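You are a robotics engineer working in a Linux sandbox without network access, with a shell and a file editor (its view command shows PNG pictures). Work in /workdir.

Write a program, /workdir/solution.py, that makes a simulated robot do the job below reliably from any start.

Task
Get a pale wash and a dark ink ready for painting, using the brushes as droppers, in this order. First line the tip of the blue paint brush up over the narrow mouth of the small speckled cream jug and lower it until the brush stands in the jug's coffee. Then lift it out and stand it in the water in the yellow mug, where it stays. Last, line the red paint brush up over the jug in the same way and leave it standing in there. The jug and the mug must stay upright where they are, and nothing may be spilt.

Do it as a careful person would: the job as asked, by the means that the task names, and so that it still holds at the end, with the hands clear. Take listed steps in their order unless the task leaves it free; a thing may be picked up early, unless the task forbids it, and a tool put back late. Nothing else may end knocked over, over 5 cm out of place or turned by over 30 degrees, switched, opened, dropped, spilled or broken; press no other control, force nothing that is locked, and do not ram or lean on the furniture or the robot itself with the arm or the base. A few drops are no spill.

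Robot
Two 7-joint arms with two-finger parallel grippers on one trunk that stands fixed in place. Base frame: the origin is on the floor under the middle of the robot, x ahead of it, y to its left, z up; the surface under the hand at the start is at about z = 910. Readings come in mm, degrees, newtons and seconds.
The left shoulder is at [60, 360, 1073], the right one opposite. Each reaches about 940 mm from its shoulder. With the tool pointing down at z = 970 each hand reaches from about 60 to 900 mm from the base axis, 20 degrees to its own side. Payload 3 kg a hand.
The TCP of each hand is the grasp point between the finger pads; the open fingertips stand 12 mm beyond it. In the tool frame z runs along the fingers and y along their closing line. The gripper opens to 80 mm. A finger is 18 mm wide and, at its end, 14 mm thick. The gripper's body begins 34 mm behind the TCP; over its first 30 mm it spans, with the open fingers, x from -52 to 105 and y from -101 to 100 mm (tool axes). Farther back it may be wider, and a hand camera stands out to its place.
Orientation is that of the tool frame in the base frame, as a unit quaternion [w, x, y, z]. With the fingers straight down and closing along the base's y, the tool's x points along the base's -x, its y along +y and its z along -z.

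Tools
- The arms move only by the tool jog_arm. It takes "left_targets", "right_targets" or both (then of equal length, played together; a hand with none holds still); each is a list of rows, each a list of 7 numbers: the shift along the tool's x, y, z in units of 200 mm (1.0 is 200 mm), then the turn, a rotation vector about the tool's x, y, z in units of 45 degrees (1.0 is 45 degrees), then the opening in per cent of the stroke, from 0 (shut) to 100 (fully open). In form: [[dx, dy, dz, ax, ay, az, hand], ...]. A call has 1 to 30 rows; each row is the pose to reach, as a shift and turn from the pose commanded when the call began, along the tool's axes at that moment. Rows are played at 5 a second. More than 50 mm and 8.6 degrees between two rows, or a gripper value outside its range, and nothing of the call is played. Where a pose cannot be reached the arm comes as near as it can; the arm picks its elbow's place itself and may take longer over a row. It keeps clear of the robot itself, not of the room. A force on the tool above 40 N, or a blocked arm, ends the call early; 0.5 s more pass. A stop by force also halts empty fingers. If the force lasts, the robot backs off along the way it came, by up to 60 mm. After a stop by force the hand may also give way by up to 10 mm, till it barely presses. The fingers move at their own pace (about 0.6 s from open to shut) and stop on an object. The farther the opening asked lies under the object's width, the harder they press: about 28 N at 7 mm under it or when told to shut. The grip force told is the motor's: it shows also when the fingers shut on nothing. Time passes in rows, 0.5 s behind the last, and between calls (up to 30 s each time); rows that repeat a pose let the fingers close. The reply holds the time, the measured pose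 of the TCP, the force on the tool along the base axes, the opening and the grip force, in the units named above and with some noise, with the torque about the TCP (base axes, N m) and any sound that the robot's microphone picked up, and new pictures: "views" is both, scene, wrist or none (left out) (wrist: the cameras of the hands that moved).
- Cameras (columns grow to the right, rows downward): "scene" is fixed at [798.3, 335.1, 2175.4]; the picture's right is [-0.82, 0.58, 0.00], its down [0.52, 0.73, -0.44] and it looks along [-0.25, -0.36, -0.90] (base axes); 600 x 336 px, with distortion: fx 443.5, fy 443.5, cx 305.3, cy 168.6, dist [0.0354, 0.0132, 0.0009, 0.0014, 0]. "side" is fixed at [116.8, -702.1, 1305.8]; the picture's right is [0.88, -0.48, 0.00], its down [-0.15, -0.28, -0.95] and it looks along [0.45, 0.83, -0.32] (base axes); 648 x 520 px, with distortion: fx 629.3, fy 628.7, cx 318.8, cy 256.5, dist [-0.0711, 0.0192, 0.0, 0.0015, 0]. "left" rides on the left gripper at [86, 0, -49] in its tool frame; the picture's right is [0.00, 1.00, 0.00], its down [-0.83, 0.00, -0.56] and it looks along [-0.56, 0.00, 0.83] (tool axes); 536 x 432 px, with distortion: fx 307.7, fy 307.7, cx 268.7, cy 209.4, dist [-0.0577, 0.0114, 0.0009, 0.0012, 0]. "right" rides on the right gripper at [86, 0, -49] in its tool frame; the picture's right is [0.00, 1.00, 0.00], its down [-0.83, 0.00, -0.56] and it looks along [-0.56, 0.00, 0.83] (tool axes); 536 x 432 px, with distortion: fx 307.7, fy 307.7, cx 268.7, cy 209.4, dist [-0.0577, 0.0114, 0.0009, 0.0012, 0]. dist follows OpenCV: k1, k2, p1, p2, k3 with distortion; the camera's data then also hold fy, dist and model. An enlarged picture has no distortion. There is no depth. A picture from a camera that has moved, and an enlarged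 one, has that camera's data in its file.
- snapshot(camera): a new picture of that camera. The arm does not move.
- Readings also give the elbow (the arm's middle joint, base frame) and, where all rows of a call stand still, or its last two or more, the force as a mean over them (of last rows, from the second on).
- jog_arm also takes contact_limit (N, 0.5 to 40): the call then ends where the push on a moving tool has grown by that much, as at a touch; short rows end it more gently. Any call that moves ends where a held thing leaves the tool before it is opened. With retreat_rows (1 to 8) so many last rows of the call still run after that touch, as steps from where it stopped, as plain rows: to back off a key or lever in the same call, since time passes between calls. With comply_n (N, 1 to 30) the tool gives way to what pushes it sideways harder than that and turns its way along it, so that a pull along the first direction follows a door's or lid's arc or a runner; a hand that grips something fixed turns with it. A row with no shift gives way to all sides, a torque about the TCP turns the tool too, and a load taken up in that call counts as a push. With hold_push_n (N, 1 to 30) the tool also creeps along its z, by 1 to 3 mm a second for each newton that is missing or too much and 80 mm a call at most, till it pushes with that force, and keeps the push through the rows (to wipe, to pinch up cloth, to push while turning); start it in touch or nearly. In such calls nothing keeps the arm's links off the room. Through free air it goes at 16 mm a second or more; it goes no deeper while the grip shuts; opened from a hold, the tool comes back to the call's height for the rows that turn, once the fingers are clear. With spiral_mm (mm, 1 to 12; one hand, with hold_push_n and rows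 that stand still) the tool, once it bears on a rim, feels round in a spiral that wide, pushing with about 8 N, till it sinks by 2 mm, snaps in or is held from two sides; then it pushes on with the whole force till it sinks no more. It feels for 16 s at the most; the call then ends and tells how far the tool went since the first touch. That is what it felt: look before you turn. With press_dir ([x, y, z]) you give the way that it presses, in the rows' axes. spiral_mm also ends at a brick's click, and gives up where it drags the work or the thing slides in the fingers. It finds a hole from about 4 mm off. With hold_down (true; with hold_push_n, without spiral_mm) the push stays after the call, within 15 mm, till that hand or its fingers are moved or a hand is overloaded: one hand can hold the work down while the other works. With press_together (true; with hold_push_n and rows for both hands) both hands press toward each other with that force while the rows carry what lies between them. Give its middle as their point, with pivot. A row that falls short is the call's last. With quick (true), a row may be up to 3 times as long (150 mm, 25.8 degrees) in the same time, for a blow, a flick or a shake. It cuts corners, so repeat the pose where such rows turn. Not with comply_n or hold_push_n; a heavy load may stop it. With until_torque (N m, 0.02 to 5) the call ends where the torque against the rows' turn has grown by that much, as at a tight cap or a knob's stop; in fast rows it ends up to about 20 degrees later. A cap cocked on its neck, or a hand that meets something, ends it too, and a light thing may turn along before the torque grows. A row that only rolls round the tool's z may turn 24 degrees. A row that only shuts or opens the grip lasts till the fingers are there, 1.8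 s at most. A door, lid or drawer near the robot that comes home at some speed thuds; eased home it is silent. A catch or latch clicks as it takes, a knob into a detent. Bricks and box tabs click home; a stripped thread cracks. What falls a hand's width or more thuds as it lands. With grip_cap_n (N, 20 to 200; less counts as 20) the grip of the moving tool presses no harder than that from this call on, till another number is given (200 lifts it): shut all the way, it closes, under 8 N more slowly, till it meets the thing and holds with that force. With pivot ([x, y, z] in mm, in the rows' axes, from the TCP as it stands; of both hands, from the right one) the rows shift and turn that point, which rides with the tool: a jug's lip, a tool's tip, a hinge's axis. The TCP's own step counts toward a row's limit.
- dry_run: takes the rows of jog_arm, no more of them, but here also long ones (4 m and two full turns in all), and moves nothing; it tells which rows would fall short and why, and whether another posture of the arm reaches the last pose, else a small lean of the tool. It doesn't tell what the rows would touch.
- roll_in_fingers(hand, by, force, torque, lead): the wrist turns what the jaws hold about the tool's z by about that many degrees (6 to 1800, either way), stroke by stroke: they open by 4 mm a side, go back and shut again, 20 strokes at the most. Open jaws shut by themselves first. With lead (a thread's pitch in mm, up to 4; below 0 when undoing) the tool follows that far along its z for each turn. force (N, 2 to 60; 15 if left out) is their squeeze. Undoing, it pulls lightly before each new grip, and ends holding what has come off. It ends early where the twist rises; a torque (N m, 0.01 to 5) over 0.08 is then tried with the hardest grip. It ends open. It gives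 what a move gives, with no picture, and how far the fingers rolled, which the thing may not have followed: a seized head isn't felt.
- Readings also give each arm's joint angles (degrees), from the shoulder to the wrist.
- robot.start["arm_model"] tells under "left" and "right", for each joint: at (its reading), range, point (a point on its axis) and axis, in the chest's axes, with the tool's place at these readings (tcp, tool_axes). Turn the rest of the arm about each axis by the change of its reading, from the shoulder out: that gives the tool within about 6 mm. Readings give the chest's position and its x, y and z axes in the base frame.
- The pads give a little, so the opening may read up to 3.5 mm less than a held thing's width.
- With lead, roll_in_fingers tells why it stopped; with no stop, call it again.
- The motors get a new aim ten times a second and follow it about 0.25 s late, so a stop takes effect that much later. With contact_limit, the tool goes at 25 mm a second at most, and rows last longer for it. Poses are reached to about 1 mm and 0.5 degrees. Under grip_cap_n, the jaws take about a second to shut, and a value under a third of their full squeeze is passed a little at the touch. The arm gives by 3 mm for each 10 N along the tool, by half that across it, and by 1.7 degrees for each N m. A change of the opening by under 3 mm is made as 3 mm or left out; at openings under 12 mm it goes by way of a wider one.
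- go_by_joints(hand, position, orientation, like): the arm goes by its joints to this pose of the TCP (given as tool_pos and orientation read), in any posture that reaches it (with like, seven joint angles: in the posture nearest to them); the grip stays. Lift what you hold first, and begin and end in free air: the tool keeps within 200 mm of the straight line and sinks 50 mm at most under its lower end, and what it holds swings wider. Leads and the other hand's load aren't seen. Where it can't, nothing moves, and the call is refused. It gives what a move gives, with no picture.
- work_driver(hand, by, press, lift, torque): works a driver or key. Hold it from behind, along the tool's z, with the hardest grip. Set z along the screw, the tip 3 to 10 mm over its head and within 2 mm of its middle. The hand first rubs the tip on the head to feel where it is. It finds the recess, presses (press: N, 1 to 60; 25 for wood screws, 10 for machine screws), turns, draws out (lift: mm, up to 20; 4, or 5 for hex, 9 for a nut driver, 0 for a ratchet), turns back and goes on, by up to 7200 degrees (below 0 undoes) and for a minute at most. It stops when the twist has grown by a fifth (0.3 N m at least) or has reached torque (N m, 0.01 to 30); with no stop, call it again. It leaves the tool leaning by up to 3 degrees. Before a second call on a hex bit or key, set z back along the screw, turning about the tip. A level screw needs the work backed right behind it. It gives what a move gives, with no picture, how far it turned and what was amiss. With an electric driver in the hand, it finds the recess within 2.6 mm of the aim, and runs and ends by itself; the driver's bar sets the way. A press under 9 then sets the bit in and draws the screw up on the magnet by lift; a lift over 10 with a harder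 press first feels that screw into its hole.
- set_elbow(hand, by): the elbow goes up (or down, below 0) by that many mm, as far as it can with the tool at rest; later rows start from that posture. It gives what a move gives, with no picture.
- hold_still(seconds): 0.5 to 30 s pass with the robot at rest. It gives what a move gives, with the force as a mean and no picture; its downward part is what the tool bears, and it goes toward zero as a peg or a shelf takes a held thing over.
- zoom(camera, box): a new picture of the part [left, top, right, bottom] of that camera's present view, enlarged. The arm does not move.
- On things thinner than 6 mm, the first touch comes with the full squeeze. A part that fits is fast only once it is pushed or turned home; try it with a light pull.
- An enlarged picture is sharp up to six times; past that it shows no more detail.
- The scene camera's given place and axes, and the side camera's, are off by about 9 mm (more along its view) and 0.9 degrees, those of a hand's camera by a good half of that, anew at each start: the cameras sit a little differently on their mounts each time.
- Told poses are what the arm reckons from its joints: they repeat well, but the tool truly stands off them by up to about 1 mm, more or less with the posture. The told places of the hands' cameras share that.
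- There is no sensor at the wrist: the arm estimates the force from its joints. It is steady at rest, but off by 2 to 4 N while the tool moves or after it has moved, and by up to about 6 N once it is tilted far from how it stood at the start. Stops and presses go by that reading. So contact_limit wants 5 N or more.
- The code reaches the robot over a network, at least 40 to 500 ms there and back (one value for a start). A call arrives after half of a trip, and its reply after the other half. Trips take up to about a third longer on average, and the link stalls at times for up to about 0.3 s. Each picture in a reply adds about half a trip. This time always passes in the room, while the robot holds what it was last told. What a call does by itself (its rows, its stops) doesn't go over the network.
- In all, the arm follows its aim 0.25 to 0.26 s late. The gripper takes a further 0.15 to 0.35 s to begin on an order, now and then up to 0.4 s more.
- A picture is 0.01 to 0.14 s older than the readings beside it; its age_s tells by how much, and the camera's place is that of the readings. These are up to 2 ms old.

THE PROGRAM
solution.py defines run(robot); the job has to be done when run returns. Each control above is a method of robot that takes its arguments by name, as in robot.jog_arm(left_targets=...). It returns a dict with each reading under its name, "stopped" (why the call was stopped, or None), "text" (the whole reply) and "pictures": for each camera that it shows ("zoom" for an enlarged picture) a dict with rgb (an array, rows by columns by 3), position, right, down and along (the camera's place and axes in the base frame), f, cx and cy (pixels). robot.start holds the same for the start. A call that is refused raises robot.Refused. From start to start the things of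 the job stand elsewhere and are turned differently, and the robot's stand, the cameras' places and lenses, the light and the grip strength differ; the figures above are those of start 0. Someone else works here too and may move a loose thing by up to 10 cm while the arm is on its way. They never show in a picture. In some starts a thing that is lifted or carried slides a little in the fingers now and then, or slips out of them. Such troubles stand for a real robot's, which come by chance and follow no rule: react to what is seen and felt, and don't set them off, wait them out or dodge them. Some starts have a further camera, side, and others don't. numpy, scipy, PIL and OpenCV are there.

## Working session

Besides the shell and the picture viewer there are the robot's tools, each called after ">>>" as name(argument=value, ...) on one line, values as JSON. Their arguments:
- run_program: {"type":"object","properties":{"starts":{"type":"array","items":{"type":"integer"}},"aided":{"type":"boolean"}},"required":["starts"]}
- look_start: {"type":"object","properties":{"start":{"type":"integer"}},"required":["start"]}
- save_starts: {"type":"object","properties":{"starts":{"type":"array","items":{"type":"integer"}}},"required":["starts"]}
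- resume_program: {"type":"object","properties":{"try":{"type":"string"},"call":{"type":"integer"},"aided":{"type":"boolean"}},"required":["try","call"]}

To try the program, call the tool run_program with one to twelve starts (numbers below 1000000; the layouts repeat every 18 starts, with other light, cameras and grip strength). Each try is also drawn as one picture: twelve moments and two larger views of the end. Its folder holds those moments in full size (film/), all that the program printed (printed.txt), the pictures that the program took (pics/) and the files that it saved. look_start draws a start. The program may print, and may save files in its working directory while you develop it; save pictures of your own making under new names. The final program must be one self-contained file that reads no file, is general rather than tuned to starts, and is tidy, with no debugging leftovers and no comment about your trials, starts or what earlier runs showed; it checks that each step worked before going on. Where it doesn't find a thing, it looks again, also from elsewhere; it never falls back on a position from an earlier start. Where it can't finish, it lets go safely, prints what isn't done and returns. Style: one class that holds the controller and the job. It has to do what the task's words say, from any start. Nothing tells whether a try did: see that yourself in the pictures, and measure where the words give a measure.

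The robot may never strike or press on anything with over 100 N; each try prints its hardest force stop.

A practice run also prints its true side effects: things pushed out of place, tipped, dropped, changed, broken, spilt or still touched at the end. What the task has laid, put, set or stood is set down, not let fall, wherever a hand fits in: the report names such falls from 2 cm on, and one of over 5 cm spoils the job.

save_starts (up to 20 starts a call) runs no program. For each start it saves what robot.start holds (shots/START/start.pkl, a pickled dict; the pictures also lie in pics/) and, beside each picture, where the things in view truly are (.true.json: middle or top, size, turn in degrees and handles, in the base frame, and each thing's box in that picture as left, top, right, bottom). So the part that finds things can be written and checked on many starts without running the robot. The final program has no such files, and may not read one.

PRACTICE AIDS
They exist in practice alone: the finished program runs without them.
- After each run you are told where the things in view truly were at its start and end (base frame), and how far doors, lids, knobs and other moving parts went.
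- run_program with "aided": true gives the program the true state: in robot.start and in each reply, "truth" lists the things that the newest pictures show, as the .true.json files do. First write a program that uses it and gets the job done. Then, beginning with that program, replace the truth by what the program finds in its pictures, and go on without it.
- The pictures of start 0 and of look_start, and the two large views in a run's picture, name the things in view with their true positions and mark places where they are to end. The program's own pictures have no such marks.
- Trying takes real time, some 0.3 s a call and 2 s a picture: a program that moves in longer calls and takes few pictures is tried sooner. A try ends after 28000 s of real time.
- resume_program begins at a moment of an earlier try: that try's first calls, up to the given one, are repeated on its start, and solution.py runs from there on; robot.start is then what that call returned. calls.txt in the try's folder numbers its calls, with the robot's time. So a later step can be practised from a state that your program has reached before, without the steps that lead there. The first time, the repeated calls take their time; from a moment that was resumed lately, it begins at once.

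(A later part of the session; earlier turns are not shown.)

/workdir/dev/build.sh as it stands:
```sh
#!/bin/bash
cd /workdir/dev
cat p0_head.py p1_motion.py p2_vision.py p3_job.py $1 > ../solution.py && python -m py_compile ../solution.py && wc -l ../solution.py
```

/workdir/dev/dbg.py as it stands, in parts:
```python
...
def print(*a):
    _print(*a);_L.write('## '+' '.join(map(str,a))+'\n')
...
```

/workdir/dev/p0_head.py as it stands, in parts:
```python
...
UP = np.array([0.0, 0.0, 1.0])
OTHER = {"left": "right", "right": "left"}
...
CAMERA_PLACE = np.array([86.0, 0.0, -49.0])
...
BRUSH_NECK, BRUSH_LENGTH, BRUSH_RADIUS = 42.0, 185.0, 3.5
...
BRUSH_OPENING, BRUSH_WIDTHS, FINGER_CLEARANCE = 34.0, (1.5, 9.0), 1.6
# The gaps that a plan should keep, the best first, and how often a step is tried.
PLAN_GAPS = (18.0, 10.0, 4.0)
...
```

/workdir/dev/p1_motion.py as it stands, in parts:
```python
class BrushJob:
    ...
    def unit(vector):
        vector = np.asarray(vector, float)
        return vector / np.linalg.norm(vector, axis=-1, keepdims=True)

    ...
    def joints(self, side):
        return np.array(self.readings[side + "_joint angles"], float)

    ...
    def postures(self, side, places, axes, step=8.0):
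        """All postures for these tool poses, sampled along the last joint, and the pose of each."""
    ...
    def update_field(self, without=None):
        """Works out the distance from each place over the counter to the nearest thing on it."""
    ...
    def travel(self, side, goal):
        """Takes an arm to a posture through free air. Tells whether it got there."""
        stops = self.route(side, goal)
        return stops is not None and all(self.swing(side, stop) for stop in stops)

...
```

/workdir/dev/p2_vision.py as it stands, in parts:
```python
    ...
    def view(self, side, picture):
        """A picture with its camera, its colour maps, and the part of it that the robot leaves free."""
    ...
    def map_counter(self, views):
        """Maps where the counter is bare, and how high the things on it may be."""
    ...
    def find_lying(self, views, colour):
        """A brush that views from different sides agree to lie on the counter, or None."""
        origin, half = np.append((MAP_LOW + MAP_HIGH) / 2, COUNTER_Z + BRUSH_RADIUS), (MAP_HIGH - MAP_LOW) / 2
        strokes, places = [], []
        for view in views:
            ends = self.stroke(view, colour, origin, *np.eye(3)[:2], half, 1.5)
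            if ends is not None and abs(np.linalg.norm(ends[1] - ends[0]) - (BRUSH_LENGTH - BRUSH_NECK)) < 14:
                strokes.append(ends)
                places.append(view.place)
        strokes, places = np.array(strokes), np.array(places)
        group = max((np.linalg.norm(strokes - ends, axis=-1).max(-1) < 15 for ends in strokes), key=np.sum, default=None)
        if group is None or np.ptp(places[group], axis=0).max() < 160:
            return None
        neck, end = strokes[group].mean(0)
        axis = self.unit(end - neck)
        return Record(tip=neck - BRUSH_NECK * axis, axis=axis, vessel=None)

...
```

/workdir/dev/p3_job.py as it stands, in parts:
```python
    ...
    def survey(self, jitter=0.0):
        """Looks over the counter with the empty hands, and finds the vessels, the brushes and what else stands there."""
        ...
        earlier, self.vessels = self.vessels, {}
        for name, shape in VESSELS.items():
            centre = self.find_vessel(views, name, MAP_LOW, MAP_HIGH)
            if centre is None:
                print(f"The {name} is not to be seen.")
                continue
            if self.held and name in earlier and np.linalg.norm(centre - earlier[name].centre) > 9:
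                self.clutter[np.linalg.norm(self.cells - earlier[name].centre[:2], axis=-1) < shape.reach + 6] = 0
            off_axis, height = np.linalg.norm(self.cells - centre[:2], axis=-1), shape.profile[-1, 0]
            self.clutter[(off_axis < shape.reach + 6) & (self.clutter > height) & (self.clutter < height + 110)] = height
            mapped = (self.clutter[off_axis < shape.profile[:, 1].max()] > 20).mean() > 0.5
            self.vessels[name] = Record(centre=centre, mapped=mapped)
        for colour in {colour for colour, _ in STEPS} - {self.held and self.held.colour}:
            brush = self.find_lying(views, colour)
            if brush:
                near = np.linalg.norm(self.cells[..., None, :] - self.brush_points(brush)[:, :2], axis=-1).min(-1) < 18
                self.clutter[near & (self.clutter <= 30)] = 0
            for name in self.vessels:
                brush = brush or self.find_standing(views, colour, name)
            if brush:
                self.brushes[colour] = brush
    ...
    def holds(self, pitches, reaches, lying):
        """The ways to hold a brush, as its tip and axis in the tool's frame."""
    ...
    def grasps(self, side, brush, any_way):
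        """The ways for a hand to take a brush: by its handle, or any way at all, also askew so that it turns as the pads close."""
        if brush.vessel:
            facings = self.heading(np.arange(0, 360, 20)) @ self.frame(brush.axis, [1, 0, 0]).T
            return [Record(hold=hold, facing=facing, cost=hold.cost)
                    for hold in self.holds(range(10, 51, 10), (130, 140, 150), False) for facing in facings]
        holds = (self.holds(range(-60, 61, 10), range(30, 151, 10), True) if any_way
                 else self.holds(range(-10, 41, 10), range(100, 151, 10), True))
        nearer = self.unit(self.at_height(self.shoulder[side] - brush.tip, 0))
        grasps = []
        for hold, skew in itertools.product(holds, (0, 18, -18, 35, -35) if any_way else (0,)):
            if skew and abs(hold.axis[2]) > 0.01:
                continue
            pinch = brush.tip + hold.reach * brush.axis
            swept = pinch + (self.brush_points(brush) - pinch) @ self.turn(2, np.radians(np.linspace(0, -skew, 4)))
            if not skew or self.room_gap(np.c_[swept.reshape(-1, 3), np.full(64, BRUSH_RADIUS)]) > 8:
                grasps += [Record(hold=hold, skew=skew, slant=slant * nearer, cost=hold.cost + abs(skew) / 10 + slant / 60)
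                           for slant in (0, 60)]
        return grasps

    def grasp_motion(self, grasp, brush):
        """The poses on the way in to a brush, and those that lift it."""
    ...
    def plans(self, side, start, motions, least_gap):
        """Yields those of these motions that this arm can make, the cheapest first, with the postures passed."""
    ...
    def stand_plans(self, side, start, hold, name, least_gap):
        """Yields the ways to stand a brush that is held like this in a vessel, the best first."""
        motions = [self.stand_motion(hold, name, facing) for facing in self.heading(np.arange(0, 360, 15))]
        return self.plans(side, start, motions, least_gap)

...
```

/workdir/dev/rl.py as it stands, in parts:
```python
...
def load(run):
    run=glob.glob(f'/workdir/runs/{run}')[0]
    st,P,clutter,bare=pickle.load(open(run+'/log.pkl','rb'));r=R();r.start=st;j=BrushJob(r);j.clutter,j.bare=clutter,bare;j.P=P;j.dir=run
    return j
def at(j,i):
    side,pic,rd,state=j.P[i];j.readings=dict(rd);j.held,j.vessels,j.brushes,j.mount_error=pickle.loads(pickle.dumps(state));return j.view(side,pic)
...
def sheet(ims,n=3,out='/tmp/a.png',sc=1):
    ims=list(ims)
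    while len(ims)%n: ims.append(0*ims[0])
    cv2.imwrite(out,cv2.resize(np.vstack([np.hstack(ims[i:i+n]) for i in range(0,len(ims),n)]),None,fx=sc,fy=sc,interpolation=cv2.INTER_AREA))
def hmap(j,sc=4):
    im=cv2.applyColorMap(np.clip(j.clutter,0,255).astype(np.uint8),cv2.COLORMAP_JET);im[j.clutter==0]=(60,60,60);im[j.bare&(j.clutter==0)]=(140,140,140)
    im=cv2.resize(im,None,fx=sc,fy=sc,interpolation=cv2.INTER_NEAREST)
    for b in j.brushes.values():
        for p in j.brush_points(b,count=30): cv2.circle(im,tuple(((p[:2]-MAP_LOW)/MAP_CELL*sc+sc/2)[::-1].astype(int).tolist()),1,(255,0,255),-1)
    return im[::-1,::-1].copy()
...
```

```bash
cd /workdir/runs; for d in 013_start19 013_start20 013_start23 013_start27 014_start37 014_start38 015_start41 015_start45 015_start49; do echo "== $d"; grep -E 'survey|^plan|^##|take\(|lower\(' $d/dbg.txt | sed 's/left:\[.*//' | cut -c1-260 | grep -B5 -A4 'Laying'; done
```

```text
== 013_start19
## The blue brush stands in the mug.
plan none
plan gap 18.0 {side=right total=7.71 skew=0 slant=0.00 hold=(-1, -20, 30) q=[ 21.  44.  12.  63. -15.  55.  17.]}
180 take(red jug) -> True 
plan none
## Laying the red brush down to take it anew.
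plan gap 18.0 {side=right total=-3.67 q=[ 22.   5.  -1. 121. -12.  36.  29.]}
216 survey() -> None jug:{centre=[661.  96. 910.] mapped=True} mug:{centre=[671. 240. 910.] mapped=True} blue:{tip=[678.9 202.9 916. ] vessel=mug axis=[-6.5 58.7 80.7]} red:{tip=[ 610.3 -152.2  913.5] vessel=None axis=[100.   -0.2   0. ]} 
plan gap 18.0 {side=right total=1.43 skew=0 slant=0.00 hold=(-1, 10, 110) q=[10. 35. 10. 70. -3. 85. 19.]}
240 take(red jug) -> True 
== 013_start20
31 survey() -> None jug:{centre=[690.  -3. 910.] mapped=True} mug:{centre=[670. 196. 910.] mapped=True} blue:{tip=[ 803.5 -128.   913.5] vessel=None axis=[-6.5 99.8  0. ]} red:{tip=[ 715.9 -162.2  913.5] vessel=None axis=[-63.2 -77.5   0. ]} 
plan none
plan gap 18.0 {side=right total=9.74 skew=0 slant=0.00 hold=(-1, -10, 30) q=[ 12.  52.  10.  43.   2.  82. -75.]}
57 take(blue jug) -> True 
plan none
## Laying the blue brush down to take it anew.
plan gap 18.0 {side=right total=-0.96 q=[ 10.  -3.   9. 128.   4.  45. -14.]}
97 survey() -> None jug:{centre=[690.  -4. 910.] mapped=True} mug:{centre=[670. 196. 910.] mapped=True} blue:{tip=[ 552.8 -197.5  913.5] vessel=None axis=[87.1 49.1  0. ]} red:{tip=[ 715.6 -161.6  913.5] vessel=None axis=[-63.6 -77.2   0. ]} 
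plan gap 18.0 {side=right total=1.70 skew=0 slant=0.00 hold=(-1, 20, 110) q=[16. 29.  7. 79. -6. 93. -6.]}
122 take(blue jug) -> True 
== 013_start23
37 survey() -> None jug:{centre=[526. -59. 910.] mapped=True} mug:{centre=[552. 219. 910.] mapped=True} blue:{tip=[765.  -72.7 913.5] vessel=None axis=[ 49.7 -86.8   0. ]} red:{tip=[648.8 -88.8 913.5] vessel=None axis=[ 43.4 -90.1   0. ]} 
plan none
plan gap 18.0 {side=right total=5.49 skew=0 slant=0.00 hold=(1, -30, 100) q=[ 24.  45.  -5.  59. -27.  73. -92.]}
64 take(blue jug) -> True 
plan none
## Laying the blue brush down to take it anew.
plan gap 18.0 {side=right total=-1.09 q=[ 25.  38.  22.  70. -43.  85. -68.]}
106 survey() -> None jug:{centre=[526. -59. 910.] mapped=True} mug:{centre=[552. 218. 910.] mapped=True} blue:{tip=[620.7 107.8 913.5] vessel=None axis=[ 50.9 -86.1   0. ]} red:{tip=[648.9 -89.2 913.5] vessel=None axis=[ 43.4 -90.1   0. ]} 
plan gap 18.0 {side=right total=2.18 skew=0 slant=0.00 hold=(-1, 10, 110) q=[28. 33.  1. 74. 10. 73. 85.]}
135 take(blue jug) -> True 
== 013_start27
32 survey() -> None jug:{centre=[478. -16. 910.] mapped=True} mug:{centre=[559. 259. 910.] mapped=True} blue:{tip=[662.5  63.1 913.5] vessel=None axis=[35.2 93.6  0. ]} red:{tip=[733.5   4.3 913.5] vessel=None axis=[-42.6 -90.5   0. ]} 
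plan none
plan gap 18.0 {side=left total=6.24 skew=0 slant=0.00 hold=(1, 0, 30) q=[ 19.  22.   5.  91.  -2.  66. -86.]}
57 take(blue jug) -> True 
plan none
## Laying the blue brush down to take it anew.
plan gap 18.0 {side=left total=-1.30 q=[ 31.  31.  18.  79. -10.  71. -70.]}
97 survey() -> None jug:{centre=[477. -17. 910.] mapped=True} mug:{centre=[560. 259. 910.] mapped=True} blue:{tip=[ 550.1 -158.1  913.5] vessel=None axis=[49.8 86.7  0. ]} red:{tip=[733.5   4.4 913.5] vessel=None axis=[-42.6 -90.5   0. ]} 
plan gap 18.0 {side=left total=3.87 skew=0 slant=0.00 hold=(-1, 40, 140) q=[11. 28. 19. 88. 33. 70. 75.]}
124 take(blue jug) -> True 
== 014_start37
## The blue brush stands in the mug.
plan none
plan gap 18.0 {side=right total=7.88 skew=0 slant=0.00 hold=(-1, -20, 30) q=[ 21.  44.  11.  63. -14.  54.  17.]}
220 take(red jug) -> True 
plan none
## Laying the red brush down to take it anew.
plan gap 18.0 {side=right total=-2.92 q=[ 13.  11.   7. 114. -13.  37.  28.]}
258 survey() -> None jug:{centre=[660.  97. 910.] mapped=True} mug:{centre=[670. 241. 910.] mapped=True} blue:{tip=[643.2 216.  916. ] vessel=mug axis=[40.9 43.3 80.3]} red:{tip=[ 646.7 -152.9  913.5] vessel=None axis=[100.    0.7   0. ]} 
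plan gap 18.0 {side=right total=3.67 skew=0 slant=0.00 hold=(1, 0, 130) q=[  18.   40.   -2.   63.    1.   77. -165.]}
282 take(red jug) -> True 
== 014_start38
33 survey() -> None jug:{centre=[690.  -2. 910.] mapped=True} mug:{centre=[670. 197. 910.] mapped=True} blue:{tip=[ 804.7 -127.5  913.5] vessel=None axis=[-6.6 99.8  0. ]} red:{tip=[ 716.8 -160.9  913.5] vessel=None axis=[-63.2 -77.5   0. ]} 
plan none
plan gap 18.0 {side=right total=10.24 skew=0 slant=0.00 hold=(-1, -10, 30) q=[ 13.  53.  10.  42.   1.  83. -75.]}
60 take(blue jug) -> True 
plan none
## Laying the blue brush down to take it anew.
plan gap 18.0 {side=right total=-0.66 q=[  19.   13.   -0.  105.   11.   65. -106.]}
99 survey() -> None jug:{centre=[691.  -2. 910.] mapped=True} mug:{centre=[671. 197. 910.] mapped=True} blue:{tip=[ 642.4 -159.8  913.5] vessel=None axis=[-49.8  86.7   0. ]} red:{tip=[ 715.9 -160.7  913.5] vessel=None axis=[-63.4 -77.3   0. ]} 
plan gap 18.0 {side=right total=5.40 skew=0 slant=0.00 hold=(-1, 40, 150) q=[ 49.  17.  -5. 103. -39.  76. -61.]}
122 take(blue jug) -> True 
== 015_start41
30 survey() -> None jug:{centre=[525. -58. 910.] mapped=True} mug:{centre=[553. 221. 910.] mapped=True} red:{tip=[647.7 -88.8 913.5] vessel=None axis=[ 42.8 -90.4   0. ]} blue:{tip=[764.5 -74.2 913.5] vessel=None axis=[ 48.8 -87.3   0. ]} 
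plan none
plan gap 18.0 {side=right total=5.72 skew=0 slant=0.00 hold=(1, -20, 90) q=[ 25.  45.  -9.  56. -13.  75. -97.]}
55 take(blue jug) -> True 
## Laying the blue brush down to take it anew.
plan gap 18.0 {side=right total=-2.32 q=[ 31.  36.  10.  71. -26.  78. -74.]}
100 survey() -> None jug:{centre=[525. -57. 910.] mapped=True} mug:{centre=[554. 221. 910.] mapped=True} red:{tip=[647.9 -89.4 913.5] vessel=None axis=[ 42.9 -90.3   0. ]} blue:{tip=[620.6 109.4 913.5] vessel=None axis=[ 49.8 -86.7   0. ]} 
plan gap 18.0 {side=right total=2.56 skew=0 slant=0.00 hold=(1, 20, 110) q=[ 19.  34.  10.  75.  15.  73. -97.]}
123 take(blue jug) -> True 
== 015_start45
44 take(blue jug) -> False 
71 survey() -> None jug:{centre=[478. -19. 910.] mapped=True} mug:{centre=[557. 261. 910.] mapped=True} red:{tip=[734.8   4.2 913.5] vessel=None axis=[-41.6 -90.9   0. ]} blue:{tip=[661.3  64.2 913.5] vessel=None axis=[34.2 94.   0. ]} 
plan none
plan gap 18.0 {side=left total=5.85 skew=0 slant=0.00 hold=(-1, 20, 30) q=[17. 22.  2. 92. 21. 67. 80.]}
96 take(blue jug) -> True 
## Laying the blue brush down to take it anew.
plan gap 18.0 {side=left total=-2.51 q=[ 13.  14.  18. 102. -14.  83. -25.]}
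133 survey() -> None jug:{centre=[478. -18. 910.] mapped=True} mug:{centre=[557. 262. 910.] mapped=True} red:{tip=[735.3   4.4 913.5] vessel=None axis=[-41.9 -90.8   0. ]} blue:{tip=[551.5 141.4 913.5] vessel=None axis=[ 50.6 -86.3   0. ]} 
plan gap 18.0 {side=right total=2.57 skew=0 slant=0.00 hold=(-1, 20, 130) q=[32. 24. -3. 89. 23. 69. 81.]}
160 take(blue jug) -> True 
== 015_start49
146 lower(jug {facing=[0.3 1.  0. ] side=right total=2.81 q=[-19.  34.  59.  96.  80.  28.  62.]}) -> True 
## The blue brush stands in the jug.
plan none
plan gap 18.0 {side=right total=2.21 skew=0 slant=0.00 hold=(-1, 30, 140) q=[ 20.  31.  18.  73.  12.  56. -52.]}
186 take(blue mug) -> True 
## Laying the blue brush down to take it anew.
plan none
plan gap 18.0 {side=right total=-3.03 q=[ 5. 20. 19. 97. 25. 69. 73.]}
265 survey() -> None jug:{centre=[697.  80. 910.] mapped=True} mug:{centre=[642. 179. 910.] mapped=True} red:{tip=[ 834.9 -111.2  913.5] vessel=None axis=[-13.3 -99.1   0. ]} blue:{tip=[550.   69.1 913.5] vessel=None axis=[ 50.2 -86.5   0. ]} 
plan gap 18.0 {side=right total=3.64 skew=0 slant=0.00 hold=(-1, 40, 130) q=[ 7. 22. 15. 97. 36. 73. 67.]}
```

```bash
cd /workdir/dev; grep -n -A12 'stands in the jug' ../runs/015_start49/dbg.txt | head -16 | cut -c1-160; cat > /tmp/x.py <<'E'
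import sys;sys.path.insert(0,'/workdir/dev')
from rl import *
j=load('015_start49')
L=open(j.dir+'/dbg.txt').read().splitlines()
k=[i for i,l in enumerate(L) if 'stands in the jug' in l][0]
pic=[int(l.split()[1]) for l in L[k:] if l.startswith('   pic')][0]
at(j,pic)
tr=[l for l in L[k:] if ' travel(' in l][:2]
for l in tr:
    m=re.search(r'travel\((\w+) \[([^\]]*)\]',l);j.readings[m[1]+'_joint angles']=[float(x) for x in m[2].split()];print(m[1],m[2])
j.update_field(without='blue');b=j.brushes['blue'];print(b)
for side in OTHER:
  for gap in (18,4):
    t=time.time()
    motions=[j.grasp_motion(g,b) for g in j.grasps(side,b,False)]
    ps=list(j.plans(side,j.joints(side),motions,gap))
    hs={id(p.grasp.hold):p for p in ps}
    print(side,gap,len(motions),len(ps),[(int(np.sign(p.grasp.hold.axis[0])),round(np.degrees(np.arcsin(-p.grasp.hold.axis[2]))),p.grasp.hold.reach,next(j.stand_plans(side,p.postures[-1],p.grasp.hold,'mug',gap),None) is not None) for p in hs.values()],time.time()-t)
  print('stand ok',[(int(np.sign(h.axis[0])),round(np.degrees(np.arcsin(-h.axis[2]))),h.reach) for h in j.holds(range(-10,51,10),(130,150),False) if next(j.stand_plans(side,j.joints(side),h,'mug',4),None)])
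E
python /tmp/x.py
```

```text
97:## The blue brush stands in the jug.
98-151 travel(left [  9.5 -10.6  -3.5  96.1   5.1  84.6 -77. ]) -> True 
99-157 travel(right [  6.6   1.4  -4.   79.2  10.6 101.4 -61. ]) -> True 
100-plan none
101-plan gap 18.0 {side=right total=2.21 skew=0 slant=0.00 hold=(-1, 30, 140) q=[ 20.  31.  18.  73.  12.  56. -52.]}
102-164 grip(right 34.00) -> 34.30 
103-166 travel(right [ 19.5  31.4  17.6  72.8  12.3  56.1 -51.8]) -> True 
104-168 travel(left [  1.  -22.6   9.6 132.4  32.9  52.  -29. ]) -> True 
105-168 watch(left jug [..]) -> True [ 540.   208.8 1184.2]
106-   pic 29 right
107-   pic 30 left
108-168 vessels_in_place([2] jug) -> True jug:{centre=[695.   78.5 910. ] mapped=True} mug:{centre=[641. 179. 910.] mapped=True}
109-168 find_standing([2] blue jug) -> {tip=[695.   56.8 915. ] vessel=jug axis=[ 5.1 51.5 85.6]} 
--
326:## The red brush stands in the jug.
327-524 travel(left [  9.5 -10.6  -3.5  96.1   5.1  84.6 -77. ]) -> True 
left   9.5 -10.6  -3.5  96.1   5.1  84.6 -77. 
right   6.6   1.4  -4.   79.2  10.6 101.4 -61. 
namespace(tip=array([690.4,  56.8, 915. ]), axis=array([0.1, 0.5, 0.9]), vessel='jug')
left 18 522 21 [(1, 30, 140, True), (1, 20, 140, True), (1, 40, 140, True), (1, 20, 150, True), (1, 30, 150, True), (1, 10, 140, False), (1, 10, 150, True), (1, 40, 150, True), (1, 50, 150, True), (-1, 30, 140, False), (-1, 40, 150, True), (-1, 40, 140, True), (-1, 50, 150, True), (-1, 30, 150, False), (-1, 20, 150, False)] 1.3757712841033936
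left 4 522 90 [(1, 30, 140, True), (1, 20, 140, True), (1, 20, 130, True), (1, 30, 130, True), (1, 10, 140, True), (1, 40, 140, True), (1, 20, 150, True), (1, 30, 150, True), (1, 10, 130, True), (1, 40, 130, True), (1, 10, 150, True), (1, 40, 150, True), (1, 50, 140, True), (-1, 40, 140, True), (1, 50, 130, True), (-1, 40, 130, True), (-1, 40, 150, True), (1, 50, 150, True), (-1, 30, 140, True), (-1, 50, 140, True), (-1, 30, 130, True), (-1, 20, 140, False), (-1, 50, 150, True), (-1, 30, 150, True), (-1, 20, 130, False), (-1, 20, 150, False), (-1, 10, 150, False), (-1, 10, 140, False), (-1, 10, 130, False)] 2.676636219024658
stand ok [(1, -10, 150), (1, 0, 150), (1, 10, 130), (1, 10, 150), (1, 20, 130), (1, 20, 150), (1, 30, 130), (1, 30, 150), (1, 40, 130), (1, 40, 150), (1, 50, 130), (1, 50, 150), (-1, 30, 130), (-1, 30, 150), (-1, 40, 130), (-1, 40, 150), (-1, 50, 150)]
right 18 522 20 [(-1, 30, 140, False), (-1, 20, 150, False), (-1, 30, 150, False), (-1, 40, 140, True), (1, 10, 140, False), (-1, 40, 150, True), (1, 20, 140, True), (1, 10, 150, True), (1, 30, 150, True), (-1, 50, 150, True), (1, 20, 150, True), (1, 40, 150, True), (1, 50, 150, True), (1, 30, 140, True), (1, 40, 140, True)] 1.129441499710083
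right 4 522 82 [(-1, 20, 140, False), (-1, 30, 140, True), (-1, 20, 130, False), (-1, 30, 130, True), (-1, 20, 150, False), (-1, 30, 150, True), (-1, 40, 140, True), (-1, 40, 130, True), (-1, 10, 150, False), (1, 10, 140, True), (1, 10, 130, True), (1, 20, 140, True), (1, 20, 130, True), (-1, 40, 150, True), (1, 30, 140, True), (-1, 10, 140, False), (-1, 10, 130, False), (1, 10, 150, True), (1, 40, 140, True), (1, 30, 150, True), (-1, 50, 140, True), (1, 40, 130, True), (1, 30, 130, True), (1, 40, 150, True), (-1, 50, 150, True), (1, 20, 150, True), (1, 50, 140, True), (1, 50, 130, True), (1, 50, 150, True)] 2.54254150390625
stand ok [(1, -10, 150), (1, 0, 150), (1, 10, 130), (1, 10, 150), (1, 20, 130), (1, 20, 150), (1, 30, 130), (1, 30, 150), (1, 40, 130), (1, 40, 150), (1, 50, 130), (1, 50, 150), (-1, 30, 130), (-1, 30, 150), (-1, 40, 130), (-1, 40, 150), (-1, 50, 150)]
```

```bash
cd /workdir/dev; grep -n 'pic\|survey' ../runs/015_start49/dbg.txt | head -24 | cut -c1-60; cat > /tmp/x.py <<'E'
import sys;sys.path.insert(0,'/workdir/dev')
from rl import *
j=load('015_start49')
L=open(j.dir+'/dbg.txt').read().splitlines();pics=[];ims=[]
for l in L:
    if l.startswith('   pic'): pics.append(int(l.split()[1]))
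    elif ' survey(' in l:
        vs=[at(j,i) for i in pics]
        if pics[-1]+1<len(j.P): at(j,pics[-1]+1)
        j.map_counter(vs);ims.append(hmap(j,3));print(pics);pics=[]
    elif 'travel' not in l and 'REFUSED' not in l and 'find_standing' not in l and 'not to be' not in l and 'slide' not in l: pics=[]
sheet(ims,n=3)
E
python /tmp/x.py
```

```text
3:   pic 0 left
4:   pic 1 right
6:   pic 2 left
8:   pic 3 left
10:   pic 4 left
13:   pic 5 right
15:   pic 6 right
17:   pic 7 right
19:34 survey() -> None jug:{centre=[697.  79. 910.] mapped=T
23:   pic 8 right
24:   pic 9 left
28:   pic 10 right
29:   pic 11 left
36:   pic 12 left
37:   pic 13 right
39:   pic 14 left
41:   pic 15 left
43:   pic 16 left
46:   pic 17 right
48:   pic 18 right
50:   pic 19 right
52:85 survey() -> None jug:{centre=[697.  79. 910.] mapped=T
56:   pic 20 right
57:   pic 21 left
[0, 1, 2, 3, 4, 5, 6, 7]
[12, 13, 14, 15, 16, 17, 18, 19]
[33, 34, 35, 36, 37, 38, 39, 40]
[45, 46, 47, 48, 49, 50, 51, 52]
[67, 68, 69, 70, 71, 72, 73, 74]
[84, 85, 86, 87, 88, 89, 90, 91]
```

View /tmp/a.png

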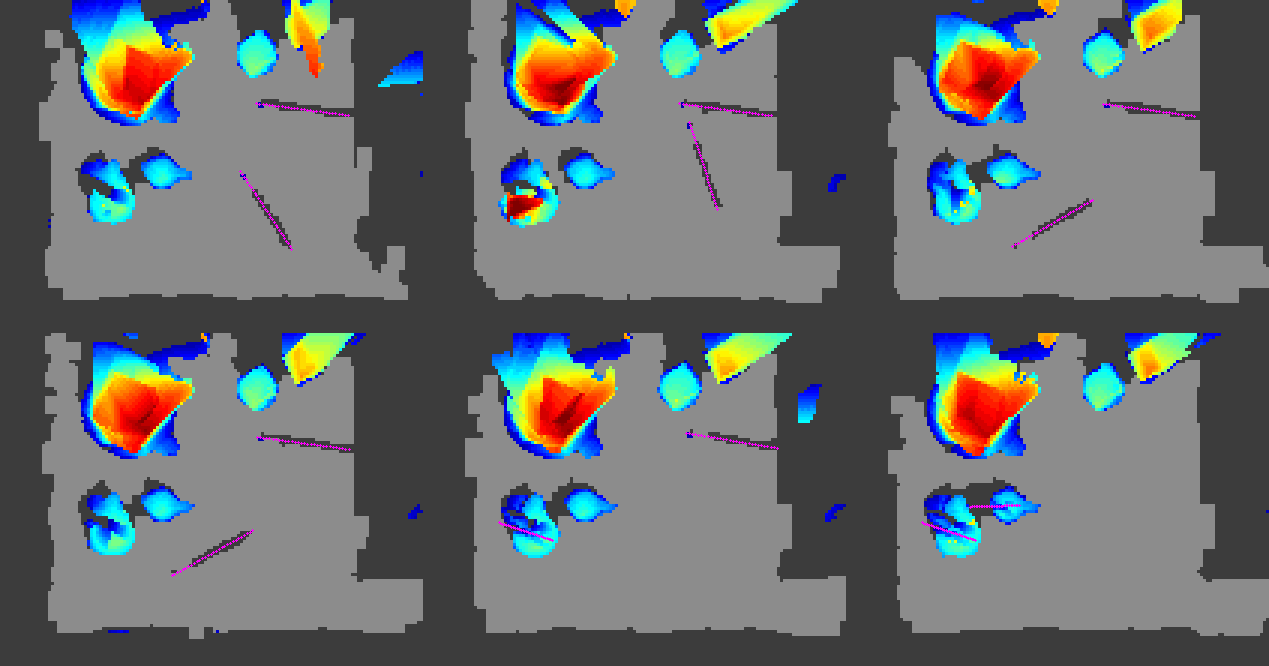

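```bash
cd /workdir/dev; python - <<'E'
import re
def sub(f,a,b):
    s=open(f).read();assert s.count(a)==1,(f,a,s.count(a));open(f,'w').write(s.replace(a,b))
sub('p3_job.py','''            off_axis, height = np.linalg.norm(self.cells - centre[:2], axis=-1), shape.profile[-1, 0]
            self.clutter[(off_axis < shape.reach + 6) & (self.clutter > height) & (self.clutter < height + 110)] = height
            mapped = (self.clutter[off_axis < shape.profile[:, 1].max()] > 20).mean() > 0.5
            self.vessels[name] = Record(centre=centre, mapped=mapped)
''','''            off_axis, (height, radius) = np.linalg.norm(self.cells - centre[:2], axis=-1), shape.profile.max(0)
            own = (off_axis < radius + 10) | ((off_axis < shape.reach + 6) & (self.clutter < height + 110))
            self.clutter[own] = np.minimum(self.clutter[own], height)
            self.vessels[name] = Record(centre=centre, mapped=(self.clutter[off_axis < radius] > 20).mean() > 0.5)
''')
sub('p2_vision.py','''            if ends is not None and abs(np.linalg.norm(ends[1] - ends[0]) - (BRUSH_LENGTH - BRUSH_NECK)) < 14:
                strokes.append(ends)
                places.append(view.place)
''','''            share = 0 if ends is None else np.linalg.norm(ends[1] - ends[0]) / (BRUSH_LENGTH - BRUSH_NECK)
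            # The handle's thin end may be too faint to show, so each stroke is drawn out to its full length.
            if 0.75 < share < 1.1:
                strokes.append(ends[0] + (ends - ends[0]) / share)
                places.append(view.place)
''')
sub('p2_vision.py','''np.linalg.norm(strokes - ends, axis=-1).max(-1) < 15 for''','''np.linalg.norm(strokes - ends, axis=-1).max(-1) < 10 for''')
sub('p3_job.py','''            return [Record(hold=hold, facing=facing, cost=hold.cost)
                    for hold in self.holds(range(10, 51, 10), (130, 140, 150), False) for facing in facings]
''','''            to_camera = self.unit(CAMERA_PLACE - STAND_OFF * UP)
            return [Record(hold=hold, facing=facing, cost=hold.cost + 5 * (hold.axis @ to_camera > 0.96))
                    for hold in self.holds(range(10, 51, 10), (130, 140, 150), False) for facing in facings]
''')
s=open('p3_job.py').read();print(re.findall(r'.*65.*',s))
E
python - <<'E'
import pickle,glob,numpy as np
for d in sorted(glob.glob('/workdir/runs/01[345]*')):
    st,P,_,_=pickle.load(open(d+'/log.pkl','rb'))
    T={t['name']:t for p in P[:8] for t in p[2].get('truth') or []}
    print(d[-7:],st['chest position'],[ (k[:6],T[k]['centre']) for k in ('tap spout','kettle lid') if k in T],T['mug']['foot_top_z'], list(st['pictures']) if 'pictures' in st else '')
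E
```

```text
['        way_in = [(place + shift, axes) for shift in (50 * UP - 65 * axes[:, 2], -65 * axes[:, 2], 0)]', '        behind = place - 65 * self.unit(axes[:, 2] - max(axes[2, 2], 0) * UP)']
start18 [-0.0, 0.1, 1073.0] [('tap sp', [920.0, -535.0, 1182.0]), ('kettle', [886.0, 144.0, 1125.0])] [910.0, 1005.0] 
start19 [0.0, 0.2, 1072.9] [('tap sp', [920.0, -486.0, 1182.0]), ('kettle', [886.0, 194.0, 1125.0])] [910.0, 1005.0] 
start20 [-0.0, -0.0, 1073.1] [('kettle', [936.0, 144.0, 1125.0])] [910.0, 1005.0] 
start21 [0.0, -0.1, 1073.1] [('tap sp', [920.0, -536.0, 1182.0]), ('kettle', [886.0, 144.0, 1125.0])] [910.0, 1005.0] 
start22 [0.1, -0.0, 1072.9] [('tap sp', [920.0, -535.0, 1182.0]), ('kettle', [886.0, 144.0, 1125.0])] [910.0, 1005.0] 
start23 [-0.2, -0.1, 1072.9] [('kettle', [886.0, 94.0, 1125.0])] [910.0, 1005.0] 
start24 [0.1, -0.1, 1073.0] [('tap sp', [920.0, -536.0, 1182.0]), ('kettle', [886.0, 144.0, 1125.0])] [910.0, 1005.0] 
start25 [-0.0, 0.1, 1072.8] [('tap sp', [920.0, -536.0, 1182.0]), ('kettle', [886.0, 144.0, 1125.0])] [910.0, 1005.0] 
start26 [-0.1, 0.0, 1073.0] [('kettle', [936.0, 144.0, 1125.0])] [910.0, 1005.0] 
start27 [-0.0, -0.1, 1073.2] [('tap sp', [920.0, -535.0, 1182.0]), ('kettle', [886.0, 144.0, 1125.0])] [910.0, 1005.0] 
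start28 [0.1, 0.0, 1072.9] [('kettle', [936.0, 144.0, 1125.0])] [910.0, 1005.0] 
start29 [-0.0, -0.1, 1073.1] [('kettle', [886.0, 94.0, 1125.0])] [910.0, 1005.0] 
start22 [0.1, -0.0, 1072.9] [('tap sp', [920.0, -535.0, 1182.0]), ('kettle', [886.0, 144.0, 1125.0])] [910.0, 1005.0] 
start30 [0.0, 0.1, 1073.0] [('kettle', [936.0, 144.0, 1125.0])] [910.0, 1005.0] 
start31 [-0.1, -0.1, 1073.0] [('tap sp', [920.0, -536.0, 1182.0]), ('kettle', [886.0, 144.0, 1125.0])] [910.0, 1005.0] 
start32 [0.1, -0.0, 1073.0] [('tap sp', [870.0, -536.0, 1182.0]), ('kettle', [836.0, 144.0, 1125.0])] [910.0, 1005.0] 
start33 [-0.1, -0.0, 1073.0] [('kettle', [936.0, 144.0, 1125.0])] [910.0, 1005.0] 
start34 [-0.2, -0.1, 1072.8] [('kettle', [886.0, 94.0, 1125.0])] [910.0, 1005.0] 
start35 [0.0, 0.0, 1073.1] [('kettle', [936.0, 144.0, 1125.0])] [910.0, 1005.0] 
start36 [0.1, -0.0, 1072.8] [('tap sp', [920.0, -536.0, 1182.0]), ('kettle', [886.0, 144.0, 1125.0])] [910.0, 1005.0] 
start37 [-0.3, -0.0, 1072.9] [('tap sp', [920.0, -486.0, 1182.0]), ('kettle', [886.0, 194.0, 1125.0])] [910.0, 1005.0] 
start38 [-0.1, 0.0, 1073.1] [('kettle', [936.0, 144.0, 1125.0])] [910.0, 1005.0] 
start39 [0.1, 0.1, 1072.9] [('tap sp', [920.0, -536.0, 1182.0]), ('kettle', [886.0, 144.0, 1125.0])] [910.0, 1005.0] 
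start40 [0.0, 0.1, 1073.1] [('tap sp', [920.0, -536.0, 1182.0]), ('kettle', [886.0, 144.0, 1125.0])] [910.0, 1005.0] 
start40 [0.0, 0.1, 1073.1] [('tap sp', [920.0, -536.0, 1182.0]), ('kettle', [886.0, 144.0, 1125.0])] [910.0, 1005.0] 
start41 [-0.0, 0.1, 1073.0] [('kettle', [886.0, 94.0, 1125.0])] [910.0, 1005.0] 
start42 [-0.0, 0.1, 1072.9] [('tap sp', [920.0, -535.0, 1182.0]), ('kettle', [886.0, 144.0, 1125.0])] [910.0, 1005.0] 
start43 [0.1, 0.1, 1073.1] [('tap sp', [920.0, -536.0, 1182.0]), ('kettle', [886.0, 144.0, 1125.0])] [910.0, 1005.0] 
start44 [0.0, 0.0, 1072.9] [('kettle', [936.0, 144.0, 1125.0])] [910.0, 1005.0] 
start45 [-0.1, 0.1, 1073.0] [('tap sp', [920.0, -535.0, 1182.0]), ('kettle', [886.0, 144.0, 1125.0])] [910.0, 1005.0] 
start46 [-0.1, 0.0, 1073.0] [('kettle', [936.0, 144.0, 1125.0])] [910.0, 1005.0] 
start47 [0.0, -0.1, 1073.2] [('kettle', [886.0, 94.0, 1125.0])] [910.0, 1005.0] 
start48 [-0.0, -0.0, 1072.9] [('kettle', [936.0, 144.0, 1125.0])] [910.0, 1005.0] 
start49 [0.2, 0.0, 1072.9] [('tap sp', [920.0, -536.0, 1182.0]), ('kettle', [886.0, 144.0, 1125.0])] [910.0, 1005.0] 
start50 [-0.1, -0.1, 1073.1] [('tap sp', [870.0, -536.0, 1182.0]), ('kettle', [836.0, 144.0, 1125.0])] [910.0, 1005.0] 
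start51 [0.1, -0.0, 1072.8] [('kettle', [936.0, 144.0, 1125.0])] [910.0, 1005.0] 
```

```bash
cd /workdir/dev; mkdir -p bak1; cp p?_*.py bak1/; python - <<'E'
def sub(f,a,b):
    s=open(f).read();assert s.count(a)==1,(f,a,s.count(a));open(f,'w').write(s.replace(a,b))
sub('p3_job.py','(50 * UP - 65 * axes[:, 2], -65 * axes[:, 2], 0)]','(50 * UP - STAND_OFF * axes[:, 2], -STAND_OFF * axes[:, 2], 0)]')
sub('p3_job.py','place - 65 * self.unit','place - STAND_OFF * self.unit')
sub('p0_head.py',"# The gaps that a plan","# How far back along its fingers a hand waits before it takes a standing brush, and after it has let one go.\nSTAND_OFF = 65.0\n# The gaps that a plan")
E
./build.sh; awk 'length>120{print FILENAME":"FNR": "length}' p?_*.py; python - <<'E'
import ast,re
s=open('/workdir/solution.py').read();t=ast.parse(s)
for n in ast.walk(t):
    if isinstance(n,ast.FunctionDef):
        c=len(re.findall(r'\b'+n.name+r'\b',s))
        if c<2: print('unused',n.name)
        if not ast.get_docstring(n): print('nodoc',n.name,n.end_lineno-n.lineno+1,end='; ')
        if n.end_lineno-n.lineno>35: print('\nLONG',n.name,n.end_lineno-n.lineno)
for c in set(re.findall(r'\b[A-Z_]{2,}\b',s)):
    if len(re.findall(r'\b'+c+r'\b',s))<2: print('once',c)
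E
which pyflakes pylint flake8 ruff black 2>/dev/null
```

```text
1165 ../solution.py
p0_head.py:64: 121
p1_motion.py:142: 126
p1_motion.py:165: 122
p1_motion.py:330: 122
p1_motion.py:339: 121
p1_motion.py:352: 121
p1_motion.py:353: 126
p2_vision.py:9: 121
p2_vision.py:19: 123
p2_vision.py:136: 125
p2_vision.py:148: 121
p2_vision.py:245: 121
p3_job.py:11: 122
p3_job.py:19: 121
p3_job.py:90: 123
p3_job.py:106: 122
p3_job.py:111: 131
p3_job.py:127: 123
p3_job.py:154: 129
p3_job.py:176: 125
p3_job.py:217: 123
p3_job.py:229: 121
p3_job.py:258: 131
p3_job.py:317: 127
p3_job.py:354: 130
nodoc run 2; unused __init__
nodoc __init__ 23; nodoc unit 3; nodoc apply 2; nodoc at_height 2; nodoc joints 2; nodoc pose 3; nodoc finger_balls 2; nodoc brush_points 2; nodoc counter_gap 3; nodoc call 4; 
LONG route 38
nodoc look 2; nodoc go_to_lookout 5; 
LONG take 38
nodoc run 14; nodoc raise_post 3; nodoc passable 4; nodoc nearest 2; nodoc shortened 5; nodoc ramp 2; nodoc misfit 7; once MORPH_ELLIPSE
once INTER_LINEAR
once MORPH_CLOSE
once TM_CCOEFF_NORMED
once TM_CCORR
```

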